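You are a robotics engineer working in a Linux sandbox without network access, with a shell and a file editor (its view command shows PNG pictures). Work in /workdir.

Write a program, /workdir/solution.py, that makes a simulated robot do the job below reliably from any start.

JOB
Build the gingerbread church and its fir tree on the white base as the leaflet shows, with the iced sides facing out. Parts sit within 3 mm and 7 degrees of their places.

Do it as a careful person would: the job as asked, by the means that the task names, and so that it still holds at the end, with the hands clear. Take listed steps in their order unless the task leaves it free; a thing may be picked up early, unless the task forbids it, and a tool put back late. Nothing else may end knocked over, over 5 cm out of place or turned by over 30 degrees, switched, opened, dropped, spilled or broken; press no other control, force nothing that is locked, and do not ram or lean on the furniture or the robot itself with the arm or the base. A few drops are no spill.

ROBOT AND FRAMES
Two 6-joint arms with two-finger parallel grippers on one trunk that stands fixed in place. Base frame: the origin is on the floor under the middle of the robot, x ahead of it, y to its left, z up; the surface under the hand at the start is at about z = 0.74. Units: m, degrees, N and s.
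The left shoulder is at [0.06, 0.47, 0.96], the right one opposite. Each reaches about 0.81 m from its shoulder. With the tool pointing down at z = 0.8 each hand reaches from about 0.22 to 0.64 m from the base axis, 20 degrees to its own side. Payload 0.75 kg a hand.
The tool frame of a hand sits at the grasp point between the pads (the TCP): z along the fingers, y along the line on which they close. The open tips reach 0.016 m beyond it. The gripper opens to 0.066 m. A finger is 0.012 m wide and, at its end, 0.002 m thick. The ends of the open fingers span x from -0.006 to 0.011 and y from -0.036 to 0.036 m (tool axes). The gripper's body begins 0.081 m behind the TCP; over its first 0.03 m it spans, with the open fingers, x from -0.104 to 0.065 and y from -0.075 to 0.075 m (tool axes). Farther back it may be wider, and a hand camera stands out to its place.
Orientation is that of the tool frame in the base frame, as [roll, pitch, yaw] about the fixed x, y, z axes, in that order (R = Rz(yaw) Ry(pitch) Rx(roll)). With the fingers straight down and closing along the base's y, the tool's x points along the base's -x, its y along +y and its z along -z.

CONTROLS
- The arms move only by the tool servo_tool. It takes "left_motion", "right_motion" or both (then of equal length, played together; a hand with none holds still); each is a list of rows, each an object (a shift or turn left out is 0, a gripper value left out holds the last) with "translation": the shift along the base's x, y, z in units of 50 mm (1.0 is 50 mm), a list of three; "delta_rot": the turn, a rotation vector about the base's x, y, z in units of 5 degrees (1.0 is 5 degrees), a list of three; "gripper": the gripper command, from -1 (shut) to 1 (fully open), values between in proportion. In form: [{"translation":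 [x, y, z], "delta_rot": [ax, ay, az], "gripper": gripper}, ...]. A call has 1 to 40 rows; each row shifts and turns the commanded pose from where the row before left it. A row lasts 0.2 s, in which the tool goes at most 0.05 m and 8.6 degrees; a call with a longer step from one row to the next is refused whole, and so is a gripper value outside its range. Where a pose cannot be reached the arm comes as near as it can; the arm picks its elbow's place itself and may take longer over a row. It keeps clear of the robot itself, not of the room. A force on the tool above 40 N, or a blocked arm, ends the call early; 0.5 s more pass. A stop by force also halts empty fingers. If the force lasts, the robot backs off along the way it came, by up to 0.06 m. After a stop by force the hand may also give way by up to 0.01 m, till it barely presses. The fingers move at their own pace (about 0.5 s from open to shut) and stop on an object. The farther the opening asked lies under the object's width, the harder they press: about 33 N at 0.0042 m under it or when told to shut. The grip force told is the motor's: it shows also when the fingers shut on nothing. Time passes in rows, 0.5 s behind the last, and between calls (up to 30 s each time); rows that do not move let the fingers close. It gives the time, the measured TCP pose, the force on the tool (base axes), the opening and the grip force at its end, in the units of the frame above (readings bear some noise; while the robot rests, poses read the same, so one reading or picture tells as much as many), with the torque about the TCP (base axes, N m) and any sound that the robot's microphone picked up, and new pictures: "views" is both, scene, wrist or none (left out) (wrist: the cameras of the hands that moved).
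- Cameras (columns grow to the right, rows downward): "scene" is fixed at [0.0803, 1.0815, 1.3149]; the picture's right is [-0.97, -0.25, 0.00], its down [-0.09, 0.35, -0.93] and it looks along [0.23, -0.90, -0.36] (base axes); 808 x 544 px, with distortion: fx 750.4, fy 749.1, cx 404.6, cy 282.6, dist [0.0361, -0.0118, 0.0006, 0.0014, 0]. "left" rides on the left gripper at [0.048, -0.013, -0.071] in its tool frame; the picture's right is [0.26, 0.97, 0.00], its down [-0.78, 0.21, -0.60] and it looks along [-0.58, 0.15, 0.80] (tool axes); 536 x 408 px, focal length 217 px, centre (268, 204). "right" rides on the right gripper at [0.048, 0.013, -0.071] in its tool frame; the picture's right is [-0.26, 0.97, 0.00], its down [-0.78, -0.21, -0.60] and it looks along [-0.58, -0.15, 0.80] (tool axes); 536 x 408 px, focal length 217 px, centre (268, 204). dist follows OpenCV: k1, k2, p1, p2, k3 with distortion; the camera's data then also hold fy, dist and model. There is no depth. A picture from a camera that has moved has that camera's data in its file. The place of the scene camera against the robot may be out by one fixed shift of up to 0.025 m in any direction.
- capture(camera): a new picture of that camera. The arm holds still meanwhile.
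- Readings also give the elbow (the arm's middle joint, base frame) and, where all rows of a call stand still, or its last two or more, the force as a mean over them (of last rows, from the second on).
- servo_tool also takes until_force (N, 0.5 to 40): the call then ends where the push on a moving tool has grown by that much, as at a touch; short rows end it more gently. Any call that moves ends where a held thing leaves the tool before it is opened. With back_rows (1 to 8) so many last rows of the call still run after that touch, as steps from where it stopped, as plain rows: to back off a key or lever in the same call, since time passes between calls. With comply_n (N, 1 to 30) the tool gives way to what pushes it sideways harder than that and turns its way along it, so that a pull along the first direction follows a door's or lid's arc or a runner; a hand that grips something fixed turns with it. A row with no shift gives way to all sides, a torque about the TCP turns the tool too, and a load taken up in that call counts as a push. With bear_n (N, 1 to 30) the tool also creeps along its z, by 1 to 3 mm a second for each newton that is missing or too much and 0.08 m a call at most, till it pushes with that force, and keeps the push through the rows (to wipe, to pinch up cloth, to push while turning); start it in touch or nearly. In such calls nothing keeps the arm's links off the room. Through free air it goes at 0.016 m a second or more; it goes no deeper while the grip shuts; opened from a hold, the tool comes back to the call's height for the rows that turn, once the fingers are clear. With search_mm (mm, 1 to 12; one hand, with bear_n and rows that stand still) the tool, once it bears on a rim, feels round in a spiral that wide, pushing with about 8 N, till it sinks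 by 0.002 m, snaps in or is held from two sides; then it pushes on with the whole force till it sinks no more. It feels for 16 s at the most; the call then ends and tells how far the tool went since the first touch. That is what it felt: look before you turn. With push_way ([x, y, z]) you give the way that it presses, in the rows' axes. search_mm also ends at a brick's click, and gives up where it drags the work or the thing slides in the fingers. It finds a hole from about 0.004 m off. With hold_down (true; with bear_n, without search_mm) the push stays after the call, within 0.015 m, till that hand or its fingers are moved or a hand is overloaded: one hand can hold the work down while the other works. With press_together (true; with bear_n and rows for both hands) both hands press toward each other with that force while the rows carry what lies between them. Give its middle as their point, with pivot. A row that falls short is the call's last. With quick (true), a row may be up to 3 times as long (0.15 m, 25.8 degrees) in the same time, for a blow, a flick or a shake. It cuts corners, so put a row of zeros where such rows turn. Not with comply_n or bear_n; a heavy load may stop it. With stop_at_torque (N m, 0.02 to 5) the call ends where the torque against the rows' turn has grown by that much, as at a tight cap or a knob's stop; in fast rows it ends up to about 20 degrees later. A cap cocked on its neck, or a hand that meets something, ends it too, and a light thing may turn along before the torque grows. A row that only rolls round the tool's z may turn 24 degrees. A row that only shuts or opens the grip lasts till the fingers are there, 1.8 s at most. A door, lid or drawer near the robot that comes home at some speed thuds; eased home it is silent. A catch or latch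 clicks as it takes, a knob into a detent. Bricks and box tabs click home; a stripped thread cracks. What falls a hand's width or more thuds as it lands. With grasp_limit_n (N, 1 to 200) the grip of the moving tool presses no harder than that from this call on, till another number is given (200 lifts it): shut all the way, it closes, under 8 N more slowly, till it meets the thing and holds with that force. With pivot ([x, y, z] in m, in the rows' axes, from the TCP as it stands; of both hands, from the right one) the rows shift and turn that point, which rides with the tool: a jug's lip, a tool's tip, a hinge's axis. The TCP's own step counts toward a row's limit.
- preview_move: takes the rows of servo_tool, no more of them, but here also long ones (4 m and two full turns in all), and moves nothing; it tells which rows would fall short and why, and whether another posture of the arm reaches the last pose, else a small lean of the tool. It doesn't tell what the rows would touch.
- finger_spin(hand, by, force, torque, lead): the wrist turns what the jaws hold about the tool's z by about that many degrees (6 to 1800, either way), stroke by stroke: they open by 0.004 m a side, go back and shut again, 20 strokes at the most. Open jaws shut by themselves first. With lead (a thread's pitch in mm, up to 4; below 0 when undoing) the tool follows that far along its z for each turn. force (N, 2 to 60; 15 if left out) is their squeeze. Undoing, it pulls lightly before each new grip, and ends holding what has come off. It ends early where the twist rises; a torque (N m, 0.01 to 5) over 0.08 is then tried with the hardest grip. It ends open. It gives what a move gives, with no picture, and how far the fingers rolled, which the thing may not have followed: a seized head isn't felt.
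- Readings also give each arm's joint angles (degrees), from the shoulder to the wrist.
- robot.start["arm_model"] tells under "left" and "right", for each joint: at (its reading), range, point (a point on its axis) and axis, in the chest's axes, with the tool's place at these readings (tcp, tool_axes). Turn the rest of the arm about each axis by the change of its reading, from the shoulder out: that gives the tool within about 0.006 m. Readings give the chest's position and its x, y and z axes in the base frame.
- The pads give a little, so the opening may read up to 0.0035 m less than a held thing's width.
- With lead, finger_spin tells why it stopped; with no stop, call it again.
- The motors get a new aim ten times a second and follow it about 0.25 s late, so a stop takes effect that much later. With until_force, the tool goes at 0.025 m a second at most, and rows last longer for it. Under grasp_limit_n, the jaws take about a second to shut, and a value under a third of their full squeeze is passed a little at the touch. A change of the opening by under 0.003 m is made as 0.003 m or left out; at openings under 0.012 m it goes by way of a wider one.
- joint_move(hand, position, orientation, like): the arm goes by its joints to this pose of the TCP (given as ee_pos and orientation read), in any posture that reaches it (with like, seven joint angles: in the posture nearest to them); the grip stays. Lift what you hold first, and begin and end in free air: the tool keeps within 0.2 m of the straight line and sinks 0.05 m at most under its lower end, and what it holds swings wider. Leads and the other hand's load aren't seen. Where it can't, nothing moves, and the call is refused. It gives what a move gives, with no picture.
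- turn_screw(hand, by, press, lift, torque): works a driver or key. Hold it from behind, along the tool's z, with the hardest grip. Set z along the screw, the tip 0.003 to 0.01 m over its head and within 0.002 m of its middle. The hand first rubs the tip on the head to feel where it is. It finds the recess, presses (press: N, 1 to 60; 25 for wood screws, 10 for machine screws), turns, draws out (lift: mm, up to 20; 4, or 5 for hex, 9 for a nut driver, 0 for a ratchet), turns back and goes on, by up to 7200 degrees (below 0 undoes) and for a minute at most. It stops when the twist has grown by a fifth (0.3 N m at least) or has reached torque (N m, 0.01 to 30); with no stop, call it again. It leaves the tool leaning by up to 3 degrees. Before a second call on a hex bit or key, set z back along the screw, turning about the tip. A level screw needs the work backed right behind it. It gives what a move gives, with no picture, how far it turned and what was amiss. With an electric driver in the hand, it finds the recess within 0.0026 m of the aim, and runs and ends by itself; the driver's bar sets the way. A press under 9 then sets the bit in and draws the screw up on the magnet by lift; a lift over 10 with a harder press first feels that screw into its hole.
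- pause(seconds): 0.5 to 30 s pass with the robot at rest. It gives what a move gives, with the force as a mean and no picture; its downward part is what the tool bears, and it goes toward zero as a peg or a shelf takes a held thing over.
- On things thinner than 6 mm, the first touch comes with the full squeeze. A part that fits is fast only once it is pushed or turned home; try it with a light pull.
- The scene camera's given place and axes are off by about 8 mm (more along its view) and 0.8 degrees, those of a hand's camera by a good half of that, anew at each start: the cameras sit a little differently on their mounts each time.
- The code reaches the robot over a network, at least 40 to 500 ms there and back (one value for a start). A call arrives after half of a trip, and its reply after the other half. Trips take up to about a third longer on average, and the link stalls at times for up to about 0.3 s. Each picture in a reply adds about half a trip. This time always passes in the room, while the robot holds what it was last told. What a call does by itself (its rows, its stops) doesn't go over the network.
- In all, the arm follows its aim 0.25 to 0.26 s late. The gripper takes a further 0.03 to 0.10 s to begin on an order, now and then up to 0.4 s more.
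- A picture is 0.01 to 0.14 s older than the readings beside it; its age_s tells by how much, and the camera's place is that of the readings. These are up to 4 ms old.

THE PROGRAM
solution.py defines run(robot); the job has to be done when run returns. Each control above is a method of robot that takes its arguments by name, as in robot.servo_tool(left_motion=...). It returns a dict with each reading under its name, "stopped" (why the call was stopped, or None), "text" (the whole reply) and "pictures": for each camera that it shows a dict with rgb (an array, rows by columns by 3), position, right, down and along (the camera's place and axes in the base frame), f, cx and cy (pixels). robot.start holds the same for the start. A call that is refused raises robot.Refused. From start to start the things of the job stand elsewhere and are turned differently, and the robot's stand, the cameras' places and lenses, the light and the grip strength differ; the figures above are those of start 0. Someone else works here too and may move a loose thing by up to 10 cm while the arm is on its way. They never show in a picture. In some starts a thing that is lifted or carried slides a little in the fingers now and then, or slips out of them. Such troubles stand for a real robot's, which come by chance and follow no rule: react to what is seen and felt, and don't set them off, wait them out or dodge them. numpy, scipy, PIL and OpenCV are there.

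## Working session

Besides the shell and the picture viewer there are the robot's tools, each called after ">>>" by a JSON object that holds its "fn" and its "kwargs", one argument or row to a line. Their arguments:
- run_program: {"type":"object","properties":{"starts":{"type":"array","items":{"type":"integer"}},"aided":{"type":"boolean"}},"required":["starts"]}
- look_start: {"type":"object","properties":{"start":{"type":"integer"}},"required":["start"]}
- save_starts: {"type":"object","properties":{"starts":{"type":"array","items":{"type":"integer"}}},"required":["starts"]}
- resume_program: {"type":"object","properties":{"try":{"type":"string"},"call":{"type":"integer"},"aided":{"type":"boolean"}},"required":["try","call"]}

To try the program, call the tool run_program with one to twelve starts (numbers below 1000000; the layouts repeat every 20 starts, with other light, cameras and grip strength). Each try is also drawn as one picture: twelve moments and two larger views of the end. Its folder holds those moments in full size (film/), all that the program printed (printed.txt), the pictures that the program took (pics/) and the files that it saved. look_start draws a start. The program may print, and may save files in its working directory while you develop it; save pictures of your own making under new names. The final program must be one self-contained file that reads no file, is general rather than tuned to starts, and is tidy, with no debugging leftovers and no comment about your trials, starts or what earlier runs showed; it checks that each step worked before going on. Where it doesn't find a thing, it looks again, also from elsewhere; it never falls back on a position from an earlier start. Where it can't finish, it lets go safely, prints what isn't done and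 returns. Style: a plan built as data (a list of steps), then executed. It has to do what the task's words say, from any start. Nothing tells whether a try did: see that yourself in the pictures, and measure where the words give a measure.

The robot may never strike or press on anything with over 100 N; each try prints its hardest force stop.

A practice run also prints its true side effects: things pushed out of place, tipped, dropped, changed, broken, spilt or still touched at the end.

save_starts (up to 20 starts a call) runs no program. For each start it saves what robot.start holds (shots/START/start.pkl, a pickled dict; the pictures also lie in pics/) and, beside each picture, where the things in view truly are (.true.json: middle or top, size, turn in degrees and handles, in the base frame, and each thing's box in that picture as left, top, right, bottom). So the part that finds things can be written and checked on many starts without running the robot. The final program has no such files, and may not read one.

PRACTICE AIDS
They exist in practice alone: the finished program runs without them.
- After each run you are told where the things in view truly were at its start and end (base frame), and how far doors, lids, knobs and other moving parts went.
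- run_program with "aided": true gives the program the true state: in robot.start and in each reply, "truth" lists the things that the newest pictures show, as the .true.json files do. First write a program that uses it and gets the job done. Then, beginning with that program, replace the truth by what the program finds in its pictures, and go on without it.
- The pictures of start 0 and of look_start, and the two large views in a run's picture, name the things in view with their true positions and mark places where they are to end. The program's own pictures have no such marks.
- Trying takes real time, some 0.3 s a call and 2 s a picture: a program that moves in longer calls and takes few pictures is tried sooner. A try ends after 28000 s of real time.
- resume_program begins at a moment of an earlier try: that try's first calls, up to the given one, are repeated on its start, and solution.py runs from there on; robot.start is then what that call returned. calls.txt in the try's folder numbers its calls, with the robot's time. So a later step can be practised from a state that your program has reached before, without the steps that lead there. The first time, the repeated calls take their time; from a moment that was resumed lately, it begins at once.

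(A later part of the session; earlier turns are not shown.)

View /tmp/m.png

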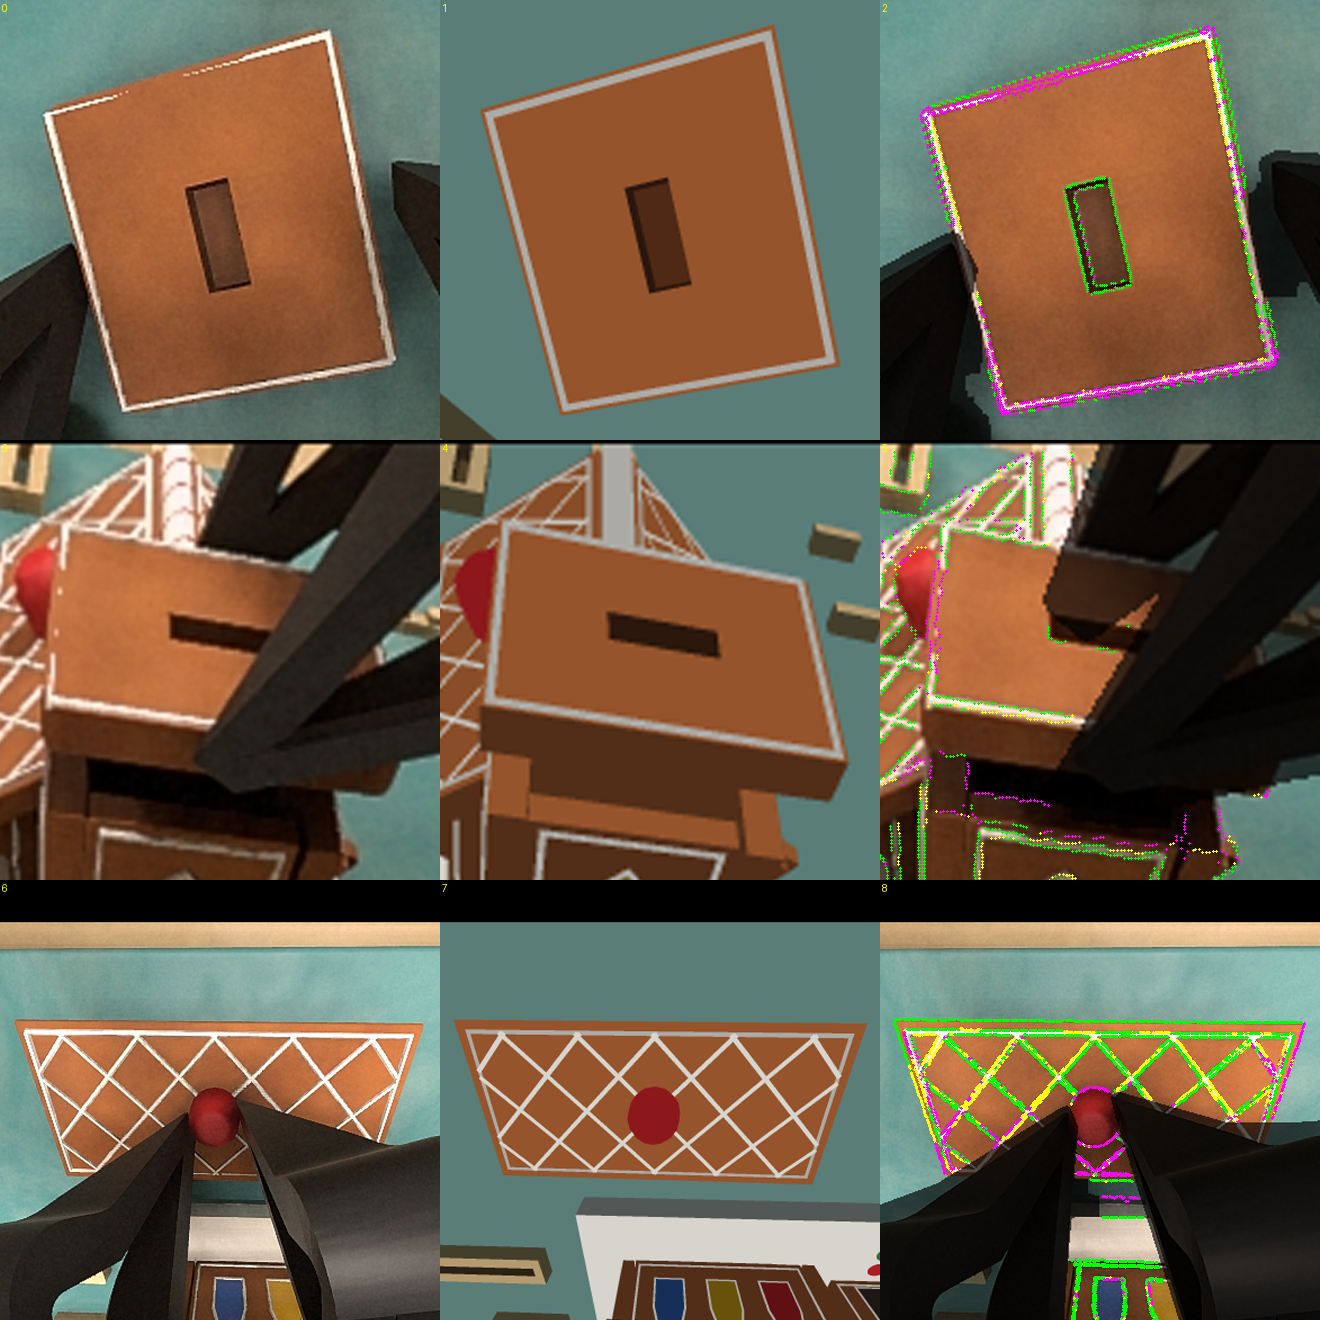

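```bash
cd /workdir && wc -l src/* dev/*.py && cat src/a_geom.py src/c_render.py src/d_match.py
```

```text
      0 src/__pycache__
     96 src/a_geom.py
    124 src/c_render.py
    119 src/d_match.py
    192 src/e_shapes.py
    120 src/f_kin.py
    253 src/g_world.py
    129 src/h_arm.py
    292 src/i_plan.py
    191 src/k_skills.py
     28 src/l_main.py
     27 dev/armfit.py
     40 dev/ba.py
     57 dev/boot.py
     26 dev/common.py
      8 dev/ed.py
     23 dev/fake.py
     15 dev/fing.py
     56 dev/fing2.py
     62 dev/fing3.py
     69 dev/harness.py
     78 dev/kin.py
     16 dev/mont.py
      9 dev/plot.py
     99 dev/pmodel.py
     12 dev/r1.py
     13 dev/r2.py
     23 dev/rect.py
      8 dev/show.py
      3 dev/stub.py
     51 dev/survey.py
     20 dev/t1.py
     12 dev/t10.py
      6 dev/t11.py
      6 dev/t12.py
     13 dev/t13.py
     16 dev/t14.py
     10 dev/t15.py
     12 dev/t16.py
     15 dev/t17.py
     17 dev/t18.py
     17 dev/t19.py
     15 dev/t2.py
     12 dev/t20.py
     16 dev/t21.py
     13 dev/t22.py
     14 dev/t23.py
     10 dev/t24.py
      7 dev/t25.py
     15 dev/t26.py
     12 dev/t27.py
     12 dev/t28.py
     16 dev/t29.py
     15 dev/t3.py
      8 dev/t30.py
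      4 dev/t31.py
     32 dev/t32.py
      9 dev/t4.py
     19 dev/t5.py
     13 dev/t6.py
     10 dev/t7.py
      4 dev/t8.py
     13 dev/t9.py
     17 dev/v.py
     12 dev/z.py
   2681 totalwc: src/__pycache__: Is a directory
```

```bash
cd /workdir && cat src/e_shapes.py src/f_kin.py
```

```text
from d_match import *  # DEV

# ---------------------------------------------------------------- the shapes of the kit
# A standing part's frame is at the middle of its lower edge: x along it, z up, the icing towards -y.

BROWN, WHITE, TEAL, WOOD = (150, 85, 45), (215, 213, 205), (90, 125, 120), (180, 155, 112)
RED, GREEN, YELLOW, BLUE = (175, 30, 35), (40, 115, 50), (190, 150, 20), (40, 85, 160)
CHOCOLATE, SHADOW = (58, 42, 38), (130, 128, 122)
THICK, SLOT, TAB = 7.7, 8.7, 12.0  # a plate's thickness, a slot's width, a tab's height
BASE_TOP = 18.0
FLOOR = BASE_TOP - TAB


def rectangle(width, height, x=0.0, y=0.0):
    return np.array([[-1, -1], [1, -1], [1, 1], [-1, 1]]) * [width / 2, height / 2] + [x, y]


def circle(radius, x=0.0, y=0.0):
    angles = np.arange(16) * np.pi / 8
    return np.c_[np.cos(angles), np.sin(angles)] * radius + [x, y]


def mirrored(*half):
    half = np.array(half, float)
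    return np.vstack([half, (half[half[:, 0] > 0] * [-1, 1])[::-1]])


def arch(half, sill, spring, tip, x=0.0):
    return mirrored((half, sill), (half, spring), (0.74 * half, 0.44 * spring + 0.56 * tip), (0, tip)) + [x, 0]


def tabbed(tab, *rest):
    return mirrored((tab / 2, 0), (tab / 2, TAB), (rest[0][0], TAB), *rest)


def inset(loop, by):
    runs = np.roll(loop, -1, 0) - loop
    inward = runs[:, ::-1] * [-1, 1] / np.linalg.norm(runs, axis=1)[:, None]
    before = np.roll(inward, 1, 0)
    return loop + by * (inward + before) / np.maximum(1 + (inward * before).sum(1), 0.4)[:, None]


def lifted(loop, z):
    return np.c_[loop, np.full(len(loop), z)]


def band(lower, upper, colour, rounded=False):
    corners = zip(lower, np.roll(lower, -1, 0), np.roll(upper, -1, 0), upper)
    return [Face([quad], colour, rounded) for quad in corners]


def slab(outline, bottom, top, colour, side=None, pockets=(), floor=0.0, inside=None):
    faces = [Face([lifted(outline, top)] + [lifted(p[::-1], top) for p in pockets], colour),
             Face([lifted(outline[::-1], bottom)], colour)]
    faces += band(lifted(outline, bottom), lifted(outline, top), side or colour)
    for pocket in pockets:
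        faces += band(lifted(pocket[::-1], floor), lifted(pocket[::-1], top), inside)
        faces.append(Face([lifted(pocket, floor)], inside))
    return faces


def lathed(profile, colour):
    rings = [lifted(circle(radius), z) for radius, z in profile]
    ends = [Face([rings[-1]], colour, True), Face([rings[0][::-1]], colour, True)]
    return [face for lower, upper in zip(rings, rings[1:]) for face in band(lower, upper, colour, True)] + ends


def piping(loop, z, height=0.9):
    """A line of white icing along a loop."""
    crest = lifted(loop, z + height)
    outer, inner = (lifted(inset(loop, by), z) for by in (-0.75, 0.75))
    return band(outer, crest, WHITE, True) + band(crest, inner, WHITE, True)


def moved(faces, frame):
    return [Face([apply(frame, loop) for loop in f.loops], f.colour, f.rounded) for f in faces]


def plate(outline, border=None, windows=(), coat=None, both_sides=False):
    half = THICK / 2
    lines = ([] if border is None else [border]) + [loop for loop, _ in windows]
    patches = list(windows) + ([(inset(outline, 0.9), coat)] if coat else [])
    icing = [face for loop in lines for face in piping(loop, half, 0.25 if both_sides else 0.9)]
    icing += [Face([lifted(loop, half + 0.3)], colour) for loop, colour in patches]
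    if both_sides:
        icing += moved(icing, pose(rotation=ry(np.pi)))
    return moved(slab(outline, -half, half, BROWN) + icing, pose(rotation=rx(np.pi / 2)))


def wall(width, height, tab, *windows):
    border = mirrored((width / 2 - 2.9, 15.5), (width / 2 - 2.9, height - 2.5))
    return plate(tabbed(tab, (width / 2, height)), border, windows)


def lattice(half_x, half_y, z):
    """The roof's crossing lines of icing."""
    faces = []
    for middle, slope in product(np.arange(-84, 85, 28), (-1, 1)):
        xs = np.clip([middle - half_y, middle + half_y], -half_x, half_x)
        (a, b), side = np.c_[xs, slope * (xs - middle)], np.array([-slope, 1]) * 0.6
        faces.append(Face([lifted([a - side, b - side, b + side, a + side], z)], WHITE))
    return faces


def upright(*bands):
    """Boxes (middle, half size) around a plate, from (half width, bottom, top)."""
    return [((0, 0, (low + high) / 2), (half, 4.5, (high - low) / 2)) for half, low, high in bands]


class Shape:
    """How a thing looks, the boxes that enclose it and the stand that it comes on."""

    def __init__(self, name, faces, boxes, stand=None, raised=0.0):
        self.name, self.mesh, self.boxes = name, Mesh(faces), np.array(boxes, float)
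        self.stand, self.raised = stand, raised


def holder(tab, height=TAB):
    faces = slab(rectangle(tab + 13.8, 28), 0, height, WOOD, (125, 115, 80),
                 [rectangle(tab + 1.2, SLOT)], 0.1, (80, 62, 40))
    return Shape("holder", faces, [((0, 0, height / 2), (tab / 2 + 7, 14, height / 2))])


NAVE, TOWER, TREE = 58.0, -50.0, (-112.0, -45.0)  # where they stand on the base
BASE_SLOTS = [rectangle(SLOT, 31.1, *TREE)] + [slot for k in (-1, 1) for slot in (
    rectangle(SLOT, 57.1, NAVE + 61 * k), rectangle(81.1, SLOT, NAVE, 41 * k),
    rectangle(SLOT, 25.1, TOWER + 23 * k), rectangle(37.1, SLOT, TOWER, 26 * k))]

MAT = Shape("mat", [Face([lifted(rectangle(1400, 2000), 0)], TEAL)], [((0, 0, -50), (700, 1000, 50))])
BASE = Shape(
    "base",
    slab(rectangle(300, 170), 0, BASE_TOP, WHITE, (150, 160, 155), BASE_SLOTS, FLOOR, SHADOW)
    + [Face([lifted(circle(6.1, TOWER, -43 - 15 * k), BASE_TOP + 0.5)], colour)
       for k, colour in enumerate((RED, GREEN, RED))],
    [((0, 0, 9), (150, 85, 9))])
GABLE = Shape(
    "gable wall",
    plate(tabbed(56, (44.9, 50.8), (59.2, 58), (65.8, 67.4), (60.2, 70), (54.8, 64.8), (0, 104)),
          mirrored((42.1, 15.5), (42.1, 70.9), (0, 100.4)),
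          [(circle(12, 0, 76.6), RED)] + [(arch(8, 24.5, 41, 54.5, x), GREEN) for x in (-18, 18)]),
    upright((28, 0, 12), (45, 12, 78), (66, 52, 70), (30, 78, 90), (13, 90, 102)), holder(56))
LONG_WALL = Shape(
    "long wall",
    wall(112, 70, 80, *[(arch(9, 25.4, 43.1, 58.4, x), colour) for x, colour in ((-33, RED), (0, YELLOW), (33, BLUE))]),
    upright((40, 0, 12), (56, 12, 70)), holder(80))
NARROW_WALL = Shape(
    "narrow tower wall",
    wall(42, 127, 24, (arch(8.1, 90.5, 104.4, 117.6), YELLOW), (arch(4.9, 37.5, 57, 65.4), BLUE)),
    upright((12, 0, 12), (21, 12, 127)), holder(24))
WIDE_WALL = Shape(
    "wide tower wall",
    wall(54, 127, 36, (arch(8.1, 90.5, 104.4, 117.6), YELLOW), (circle(6.5, 0, 75.7), RED),
         (arch(13, 17.5, 38.5, 60.5), CHOCOLATE)),
    upright((18, 0, 12), (27, 12, 127)), holder(36))
ROOF = Shape(
    "roof",
    slab(rectangle(146, 66), 0, 8, BROWN) + piping(rectangle(138.2, 58.2), 8) + lattice(69, 29, 9)
    + lathed([(10.4, 8), (9.8, 18), (8, 23), (3.8, 25)], RED),
    [((0, 0, 4), (73, 33, 4)), ((0, 0, 16), (8, 8, 9))])
STICK = Shape(
    "peppermint stick",
    moved(lathed([(5, -65), (5, 65)], WHITE), pose(rotation=ry(np.pi / 2))),
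    [((0, 0, 0), (65, 4.5, 4.5))],
    Shape("cradle", [face for x in (-45, 45) for face in slab(rectangle(10, 30, x), 0, 12.7, WOOD, (125, 115, 80))],
          [((x, 0, 6.5), (5, 15, 6.5)) for x in (-45, 45)]), raised=13.0)
LID = Shape(
    "tower lid",
    slab(rectangle(58, 64), 7, 15, BROWN, None, [rectangle(SLOT, 21.1)], 7, (80, 42, 22))
    + piping(rectangle(55, 61), 15) + slab(rectangle(36, 42), 0, 7, BROWN),
    [((0, 0, 11), (29, 32, 4)), ((0, 0, 3.5), (18, 21, 3.5))])
TREE_FOOT = Shape(
    "fir tree foot",
    plate(mirrored((15, 0), (15, 12), (29, 12), (15.5, 33.5), (23.6, 33.5), (12.4, 55), (4.7, 55), (4.7, 34.5)),
          coat=GREEN, both_sides=True),
    upright((15, 0, 12), (29, 12, 22), (23, 22, 42), (17, 42, 55)), holder(30))
TREE_TOP = Shape(
    "fir tree top",
    plate(mirrored((4.7, 23.5), (4.7, 0), (29, 0), (15.5, 21.5), (23.6, 21.5), (12.2, 43.5), (17.6, 43.5), (0, 74)),
          coat=GREEN, both_sides=True),
    upright((29, 0, 10), (23, 10, 30), (17, 30, 54), (9, 54, 74)), holder(58))
SPIRE_FOOT = Shape(
    "spire foot",
    plate(mirrored((10, 0), (10, 7.5), (25, 7.5), (12.3, 57.5), (4.6, 57.5), (4.6, 32.6)),
          mirrored((22.4, 10), (10.9, 56), (6.3, 56), (6.3, 31.2)), both_sides=True),
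    upright((10, 0, 7.5), (25, 7.5, 30), (19, 30, 57.5)), holder(20, 7.5))
SPIRE_TOP = Shape(
    "spire top",
    plate(mirrored((4.5, 26.6), (4.5, 0), (25, 0), (3.9, 81.2), (3.9, 92.3), (11.8, 92.3), (11.8, 100),
                   (3.9, 100), (3.9, 109)),
          mirrored((6.4, 27.6), (6.4, 2), (22.5, 2), (2, 82), (2, 94.3), (9.9, 94.3), (9.9, 98.4),
                   (2, 98.4), (2, 107.1)), both_sides=True),
    upright((25, 0, 25), (19, 25, 55), (12, 55, 109)), holder(50))
from e_shapes import *  # DEV

# ---------------------------------------------------------------- the robot's own geometry

SIDE = {"left": 1, "right": -1}
UPPER_ARM, FOREARM, HAND = np.array([60.0, 0, 300]), 300.0, 199.7
CRANK = np.arctan2(UPPER_ARM[0], UPPER_ARM[2])
LOWEST, HIGHEST = np.array([-150, -95, 30, -150, 16, -168]) * DEG, np.array([150, 66, 160, 150, 120, 168]) * DEG
DOWN = np.diag([-1.0, 1.0, -1.0])
WIDEST = 66.0
FINGER = np.array([(0.1, 16), (8.3, 16), (19.4, -32), (24.7, -42.3), (27.3, -46.8), (27.3, -49.5), (25.7, -53),
                   (18, -70), (-10, -70), (-25, -54)])  # its outline in the tool's x and z


def shoulder(hand):
    return np.array([60.0, 470.0 * SIDE[hand], 960.0])


def camera_mount(hand):
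    s = SIDE[hand]
    axes = [[0.2555 * s, 0.9668, 0], [-0.776, 0.205 * s, -0.5966], [-0.5768, 0.1525 * s, 0.8025]]
    return pose((48, -12.8 * s, -71.2), orthonormal(axes))


def chain(hand, q):
    """For joint angles (one set or many): the tool's pose, and a point and direction of each axis."""
    q = np.moveaxis(np.asarray(q, float), -1, 0)
    waist = rz(q[0])
    upper = waist @ ry(q[1])
    fore = upper @ ry(q[2] - np.pi / 2)
    rolled = fore @ rx(q[3])
    last = rolled @ ry(q[4]) @ rx(q[5])
    elbow = shoulder(hand) + upper @ UPPER_ARM
    root, wrist = np.broadcast_to(shoulder(hand), elbow.shape), elbow + FOREARM * fore[..., 0]
    axes = [waist[..., 2], waist[..., 1], waist[..., 1], fore[..., 0], rolled[..., 1], last[..., 0]]
    tool = pose(wrist + HAND * last[..., 0], last @ ry(np.pi / 2))
    return tool, np.stack([root, root, elbow, wrist, wrist, wrist], -2), np.stack(axes, -2)


def joints(hand, tool):
    """The joint angles for tool poses; out of reach, the elbow comes out straight."""
    wrist = tool[..., :3, 3] - HAND * tool[..., :3, 2] - shoulder(hand)
    out, upper = np.hypot(wrist[..., 0], wrist[..., 1]), norm(UPPER_ARM)
    bend = np.arccos(np.clip(((wrist ** 2).sum(-1) - upper ** 2 - FOREARM ** 2) / (2 * upper * FOREARM), -1, 1))
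    waist = np.arctan2(wrist[..., 1], wrist[..., 0])
    lean = np.arctan2(out, wrist[..., 2]) - np.arctan2(FOREARM * np.sin(bend), upper + FOREARM * np.cos(bend))
    rest = ry(np.pi / 2 - lean - bend) @ rz(-waist) @ tool[..., :3, :3] @ ry(-np.pi / 2)
    return np.stack([waist, lean - CRANK, bend + CRANK, np.arctan2(rest[..., 1, 0], -rest[..., 2, 0]),
                     np.arccos(np.clip(rest[..., 0, 0], -1, 1)), np.arctan2(rest[..., 0, 1], rest[..., 0, 2])], -1)


def leeway(q):
    """Degrees that the tightest joint has left; negative where the pose is not to be used."""
    return np.minimum(q - LOWEST, HIGHEST - q).min(-1) / DEG


def gravity_torques(hand, q):
    """Roughly what each joint bears of the arm's weight, in N m."""
    tool, points, axes = chain(hand, q)
    root, elbow, wrist = (points[..., k, :] for k in (1, 2, 3))
    links = ((root + elbow) / 2, 2), ((elbow + wrist) / 2, 3), (wrist + 85 * tool[..., :3, 2], 6)
    return sum((axes * np.cross(centre[..., None, :] - points, -0.008 * UP)).sum(-1) * (np.arange(6) < carried)
               for centre, carried in links)


def finger_sides(opening):
    """The outlines of the inner and the outer side of both fingers, in the tool's frame."""
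    back = 16 - FINGER[:, 1]
    sides = [np.c_[FINGER[:, 0], opening / 2 + y, FINGER[:, 1]] for y in (0.1 * back, 2 + 0.39 * np.minimum(back, 72))]
    return np.array([[side * [1, sign, 1] for side in sides] for sign in (1, -1)])


def hand_balls(opening):
    """Balls (x, y, z, radius) that stand for the fingers, the gripper's body and its cameras."""
    balls = [(48, 0, -82, 28), (-55, 0, -115, 30), (-88, 0, -115, 32), (0, 0, -135, 36), (0, 0, -175, 36)]
    balls += [(x, y, -88, 20) for x in (-12, 20) for y in (-57, -28, 0, 28, 57)]
    for back in (0, 5, 11, 18, 26, 36, 48, 62):
        xs = np.linspace(-0.36 * back, 8.3 + 0.23 * back + 5 * (back > 50), 2 + back // 14)
        for x, y, sign in product(xs, (0.1 * back, 2 + 0.39 * back), (-1, 1)):
            balls.append((x, sign * (opening / 2 + y), 16 - back, 0.03 * back))
    return np.array(balls, float)


def hand_mask(lens, camera, opening):
    """Which pixels a hand covers, for a camera given in its tool's frame."""
    mask = np.zeros((lens.height, lens.width), np.uint8)
    for inner, outer in apply(inv(camera), finger_sides(opening)):
        for polygon in [inner, outer, *np.stack([inner, np.roll(inner, 1, 0), np.roll(outer, 1, 0), outer], 1)]:
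            polygon = lens.project(clip_near(polygon))
            if len(polygon):
                cv2.fillPoly(mask, [np.rint(np.clip(polygon, -2e4, 2e4)).astype(np.int32)], 1)
    if norm(camera[:3, 3] - camera_mount("left")[:3, 3]) > 45:
        for *middle, radius in hand_balls(opening):
            near = apply(inv(camera), middle)
            if near[2] > radius > 10:
                cv2.circle(mask, lens.project(near).astype(int).tolist(), int(lens.f * radius / near[2]), 1, -1)
    return mask


def seat_of_camera(hand, lens, rgb, opening):
    """The camera's pose on the hand, from where the dark fingers show in its picture."""
    light = np.log(np.clip(rgb.max(2), 25, 130).astype(np.float32))
    shares = np.linspace(0, 1, 12)[:, None]
    tails, runs = [], []
    for inner, outer in finger_sides(opening):
        for a, b, length in ((outer[1], outer[2], 0.7), (inner[0], inner[-1], 0.9), (inner[0], inner[1], 1.0)):
            tails.append(a + (b - a) * length * shares)
            runs.append(np.tile((b - a) / norm(b - a), (len(shares), 1)))
    tails, runs, camera = np.vstack(tails), np.vstack(runs), camera_mount(hand)
    here, ahead = (lens.project(apply(inv(camera), points)) for points in (tails, tails + runs))
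    outward = (ahead - here)[:, ::-1] * [-1, 1] / np.linalg.norm(ahead - here, axis=1)[:, None]
    outward *= np.repeat([-1, 1, -1, 1, -1, 1], len(shares))[:, None]
    for step, count, blur in ((1.5, 8, 3.0), (0.5, 4, 1.5), (0.15, 4, 0.8)):
        shifts = np.array(list(product(range(-count, count + 1), repeat=3))) * step
        pixels = lens.project(apply(inv(camera), tails - shifts[:, None]))
        soft = cv2.GaussianBlur(light, (0, 0), blur)
        outside, inside = (cv2.remap(soft, (pixels + k * blur * outward).astype(np.float32), None, cv2.INTER_LINEAR,
                                     borderMode=cv2.BORDER_REPLICATE) for k in (1, -1))
        camera = shifted(camera, shifts[np.argmax((outside - inside).sum(1))])
    return camera
```

```bash
cd /workdir && cat src/g_world.py
```

```text
from f_kin import *  # DEV

# ---------------------------------------------------------------- what is believed about the room
# One Kalman filter holds the errors of both arms, of their cameras and of every thing's pose.


def adjoint(frame):
    """Carries a small shift and turn, given in a frame, over to the base frame."""
    out = np.zeros((6, 6))
    out[:3, :3] = out[3:, 3:] = frame[:3, :3]
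    out[:3, 3:] = np.cross(frame[:3, 3], frame[:3, :3].T).T
    return out


class Frame:
    """A pose that is estimated against a parent: another frame, an arm, or nothing."""

    def __init__(self, world, parent, local, doubt):
        self.world, self.parent, self.local = world, parent, local
        self.block = world.enrol(self, doubt)

    @property
    def pose(self):
        return self.local if self.parent is None else self.parent.pose @ self.local

    def motion(self):
        """How the frame moves with each of the filter's unknowns."""
        out = np.zeros((6, self.world.size)) if self.parent is None else self.parent.motion()
        out[:, self.block] += adjoint(self.pose)
        return out

    def correct(self, step):
        self.local = self.local @ twist(step[self.block])

    def attach(self, parent):
        """Ties the frame, where it is now, to a new parent."""
        world, place = self.world, self.pose
        change = np.eye(world.size)
        change[self.block] = adjoint(inv(place)) @ (self.motion() - parent.motion())
        world.covariance = change @ world.covariance @ change.T
        world.loosen(self.block, spread(0.05, 0.05))
        self.parent, self.local = parent, inv(parent.pose) @ place

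    def put(self, parent, place, doubt):
        """Forgets where the frame was and starts anew at the given place."""
        self.parent, self.local = parent, inv(parent.pose) @ place
        self.world.covariance[self.block, :] = self.world.covariance[:, self.block] = 0
        self.world.loosen(self.block, doubt)

    def unsettle(self, doubt, pivot=np.eye(4)):
        """Allows for a motion of this size about a pivot, which is given in the frame itself."""
        carry = adjoint(pivot) * doubt
        self.world.covariance[np.ix_(self.block, self.block)] += carry @ carry.T


class Thing(Frame):
    def __init__(self, world, shape, parent, local, doubt):
        super().__init__(world, parent, local, doubt)
        self.shape, self.name = shape, shape.name
        self.edges, self.match = 0, 0.0  # in the last picture: edge points due, and the share found
        self.area, self.alike = 0, 0.0  # pixels due, and the share that had its colours
        self.placed = False


class ArmModel:
    """Where a tool truly is for given joint readings: each joint is offset and sags."""

    def __init__(self, world, hand):
        self.world, self.hand = world, hand
        self.q, self.opening, self.local = np.zeros(6), WIDEST, np.zeros(12)
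        self.block = world.enrol(self, np.array([1, 1, 1, 2.5, 2.5, 4, 0.01, 0.1, 0.2, 0.6, 0.6, 0.01]) * DEG)
        self.camera = Frame(world, self, camera_mount(hand), spread(4, 0.4))

    def errors(self, q):
        return self.local[:6] + self.local[6:] * gravity_torques(self.hand, q)

    def tool_at(self, q):
        return chain(self.hand, q + self.errors(q))[0]

    def joints_for(self, tool):
        q = joints(self.hand, tool)
        return q - self.errors(q - self.local[:6])

    @property
    def pose(self):
        return self.tool_at(self.q)

    def motion(self):
        _, points, axes = chain(self.hand, self.q + self.errors(self.q))
        columns = np.c_[np.cross(points, axes), axes].T
        out = np.zeros((6, self.world.size))
        out[:, self.block] = np.c_[columns, columns * gravity_torques(self.hand, self.q)]
        return out

    def correct(self, step):
        self.local = self.local + step[self.block]

    def moved_to(self, q):
        far = min(1.0, np.abs(q - self.q).max() / (40 * DEG))
        self.world.loosen(self.block[:6], np.array([0.06, 0.07, 0.09, 0.25, 0.25, 0.25]) * DEG * np.sqrt(far + 0.02))
        self.q = q


class View:
    """A picture, its lens and the pixels in it that tell nothing."""

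    def __init__(self, picture):
        self.rgb = np.asarray(picture["rgb"])
        height, width = self.rgb.shape[:2]
        self.lens = Lens(picture["f"], picture["cx"] - 0.5, picture["cy"] - 0.5, width, height)
        self.told = pose(np.array(picture["position"]) * 1000,
                         orthonormal([picture[axis] for axis in ("right", "down", "along")]))
        self.hidden = np.zeros((height, width), bool)

    def hide_hands(self, camera, arms):
        hands = np.max([hand_mask(self.lens, inv(arm.pose) @ camera, arm.opening) for arm in arms], 0)
        away = cv2.distanceTransform(1 - hands, cv2.DIST_L2, 3)
        soft = cv2.GaussianBlur(self.rgb, (3, 3), 0)
        black = ((soft.max(2) < 95) & (np.ptp(soft, axis=2) < 16) & (away < 25)).astype(np.uint8)
        black = cv2.dilate(cv2.erode(black, np.ones((11, 11), np.uint8)), np.ones((15, 15), np.uint8))
        self.hidden = (away < 3) | (black > 0)


# Passes of a fit: the picture's scale, the pixels searched, and the misses (full pixels) still heeded.
CLOSE = ((0.5, 4, 5, 1.5), (1.0, 3, 2.5, 0.8), (1.0, 2, 1.0, 0.6))
WIDE = ((0.25, 4, 12, 4), (0.5, 5, 8, 2), *CLOSE)
WIDER = ((0.125, 4, 25, 8), (0.125, 4, 16, 6), *WIDE)
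SHAPE_DOUBT = spread(0.12, 0.2)  # no single picture places a thing better than this


class World:
    def __init__(self):
        self.members, self.things, self.covariance = [], [], np.zeros((0, 0))

    @property
    def size(self):
        return len(self.covariance)

    def enrol(self, member, doubt):
        block = np.arange(self.size, self.size + len(doubt))
        self.members.append(member)
        self.covariance = np.pad(self.covariance, (0, len(doubt)))
        self.loosen(block, doubt)
        return block

    def loosen(self, block, doubt):
        self.covariance[block, block] += np.square(doubt)

    def state(self):
        return self.covariance.copy(), [dict(vars(thing)) for thing in self.things], [m.local for m in self.members]

    def restore(self, state):
        self.covariance = state[0].copy()
        for thing, attributes in zip(self.things, state[1]):
            vars(thing).update(attributes)
        for member, local in zip(self.members, state[2]):
            member.local = local

    def add(self, shape, parent, local, doubt):
        self.things.append(Thing(self, shape, parent, local, doubt))
        return self.things[-1]

    def jostle(self):
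        """Allows for the work to have been nudged."""
        for thing in self.things:
            if thing.placed:
                thing.unsettle(spread((0.2, 0.2, 0), (0, 0, 0.08)) if thing.shape is BASE else spread(0.1, 0.3))

    def shift(self, step):
        for member in self.members:
            member.correct(step)

    def pin(self, frame, other, spot, wanted, doubt):
        """Takes it as measured that a frame has the wanted pose against another, judged at a spot of that other."""
        back = inv(other.pose @ spot)
        miss = untwist(back @ other.pose @ wanted @ inv(back @ frame.pose))
        link = adjoint(back) @ (frame.motion() - other.motion())
        gain = self.covariance @ link.T @ np.linalg.inv(link @ self.covariance @ link.T + np.diag(doubt ** 2))
        self.shift(gain @ miss)
        self.covariance = self.covariance - gain @ link @ self.covariance

    def evidence(self, view, camera, things, found, tolerance, trust):
        """Sums up what the matched edges say, as information about the filter's unknowns."""
        eye, eye_motion = camera.pose, camera.motion()
        information, pull = np.zeros((self.size, self.size)), np.zeros(self.size)
        for number, thing in enumerate(things):
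            own = found.body == number
            thing.edges, thing.match = int(own.sum()), 0.0
            thing.area, thing.alike = found.area[number], found.alike[number] / (found.area[number] + 1)
            if thing.edges < 6:
                continue
            points, across = apply(thing.pose, found.points[own]), found.across[own]
            near = apply(inv(eye), points)
            miss = ((found.seen[own] - view.lens.project(near)) * across).sum(1)
            weight = np.clip((found.score[own] - 0.55) / 0.3, 0, 1) / (1 + (miss / tolerance) ** 2) ** 2
            thing.match = float(np.mean(weight > 0.2))
            if thing.match < trust:
                continue
            slope = np.c_[across, -(across * near[:, :2]).sum(1) / near[:, 2]] * view.lens.f / near[:, 2:]
            slope, middle = slope @ eye[:3, :3].T, points.mean(0)
            rows = np.c_[slope, np.cross(points - middle, slope)]
            square = rows.T @ (rows * weight[:, None]) / tolerance ** 2
            cap = np.linalg.inv(np.eye(6) + square * SHAPE_DOUBT ** 2)
            link = adjoint(pose(-middle)) @ (thing.motion() - eye_motion)
            information += link.T @ (cap @ square @ link)
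            pull += link.T @ (cap @ (rows.T @ (weight * miss))) / tolerance ** 2
        return information, pull

    def fit(self, view, camera, passes=CLOSE, things=None):
        """Adjusts all poses until the drawn edges lie on those in the picture."""
        things = self.things if things is None else things
        prior, total = np.linalg.inv(self.covariance), np.zeros(self.size)
        for scale, reach, first, last in passes:
            found = Matches(view.rgb, view.hidden, view.lens, camera.pose,
                            [(thing.shape.mesh, thing.pose) for thing in things], reach, scale)
            for tolerance in np.geomspace(first, last, 4):
                information, pull = self.evidence(view, camera, things, found, tolerance, 0.25 * (reach <= 2))
                step = np.linalg.solve(prior + information, pull - prior @ total)
                self.shift(step)
                total += step
        covariance = np.linalg.inv(prior + information)
        self.covariance = (covariance + covariance.T) / 2

    def agreement(self, without=None):
        """The share of the model's edges that the last fit found."""
        things = [thing for thing in self.things if thing is not without]
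        return (sum(thing.match * thing.edges for thing in things) + 20) / (sum(thing.edges for thing in things) + 30)

    def explain(self, view, arm, loose=None, doubt=None, pivot=np.eye(4)):
        """Fits a hand's picture, searching as widely as it takes; an unexplained picture changes nothing.

        The loose thing counts as moved, by about the doubt, if that explains the picture clearly better.
        """
        before, fits = self.state(), []
        for passes, play in ((CLOSE, 0.0), (WIDE, 0.3), (WIDER, 1.0)):
            self.restore(before)
            self.loosen(arm.block[:6], play * DEG)
            start = self.state()
            self.fit(view, arm.camera, passes)
            fits.append((self.agreement(loose) - 0.04 * len(fits), start, self.state()))
            if max(fit[0] for fit in fits) > 0.7 - 0.15 * len(fits):
                break
        agreement, start, fitted = max(fits, key=lambda fit: fit[0])
        self.restore(fitted if agreement > 0.22 else (before[0], fitted[1], before[2]))
        self.said = [round(fit[0], 2) for fit in fits]  # DEV
        if loose and loose.match < 0.8:
            steady, match, local = self.state(), loose.match, loose.local
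            self.restore(start)
            loose.unsettle(doubt, pivot)
            self.fit(view, arm.camera, WIDE if match > 0.3 else WIDER)
            self.said += [round(match, 2), round(loose.match, 2), untwist(inv(local @ pivot) @ loose.local @ pivot)]  # DEV
            if loose.match < max(1.12 * match, 0.25) or self.agreement(loose) < max(agreement - 0.15, 0.22):
                self.restore(steady)
```

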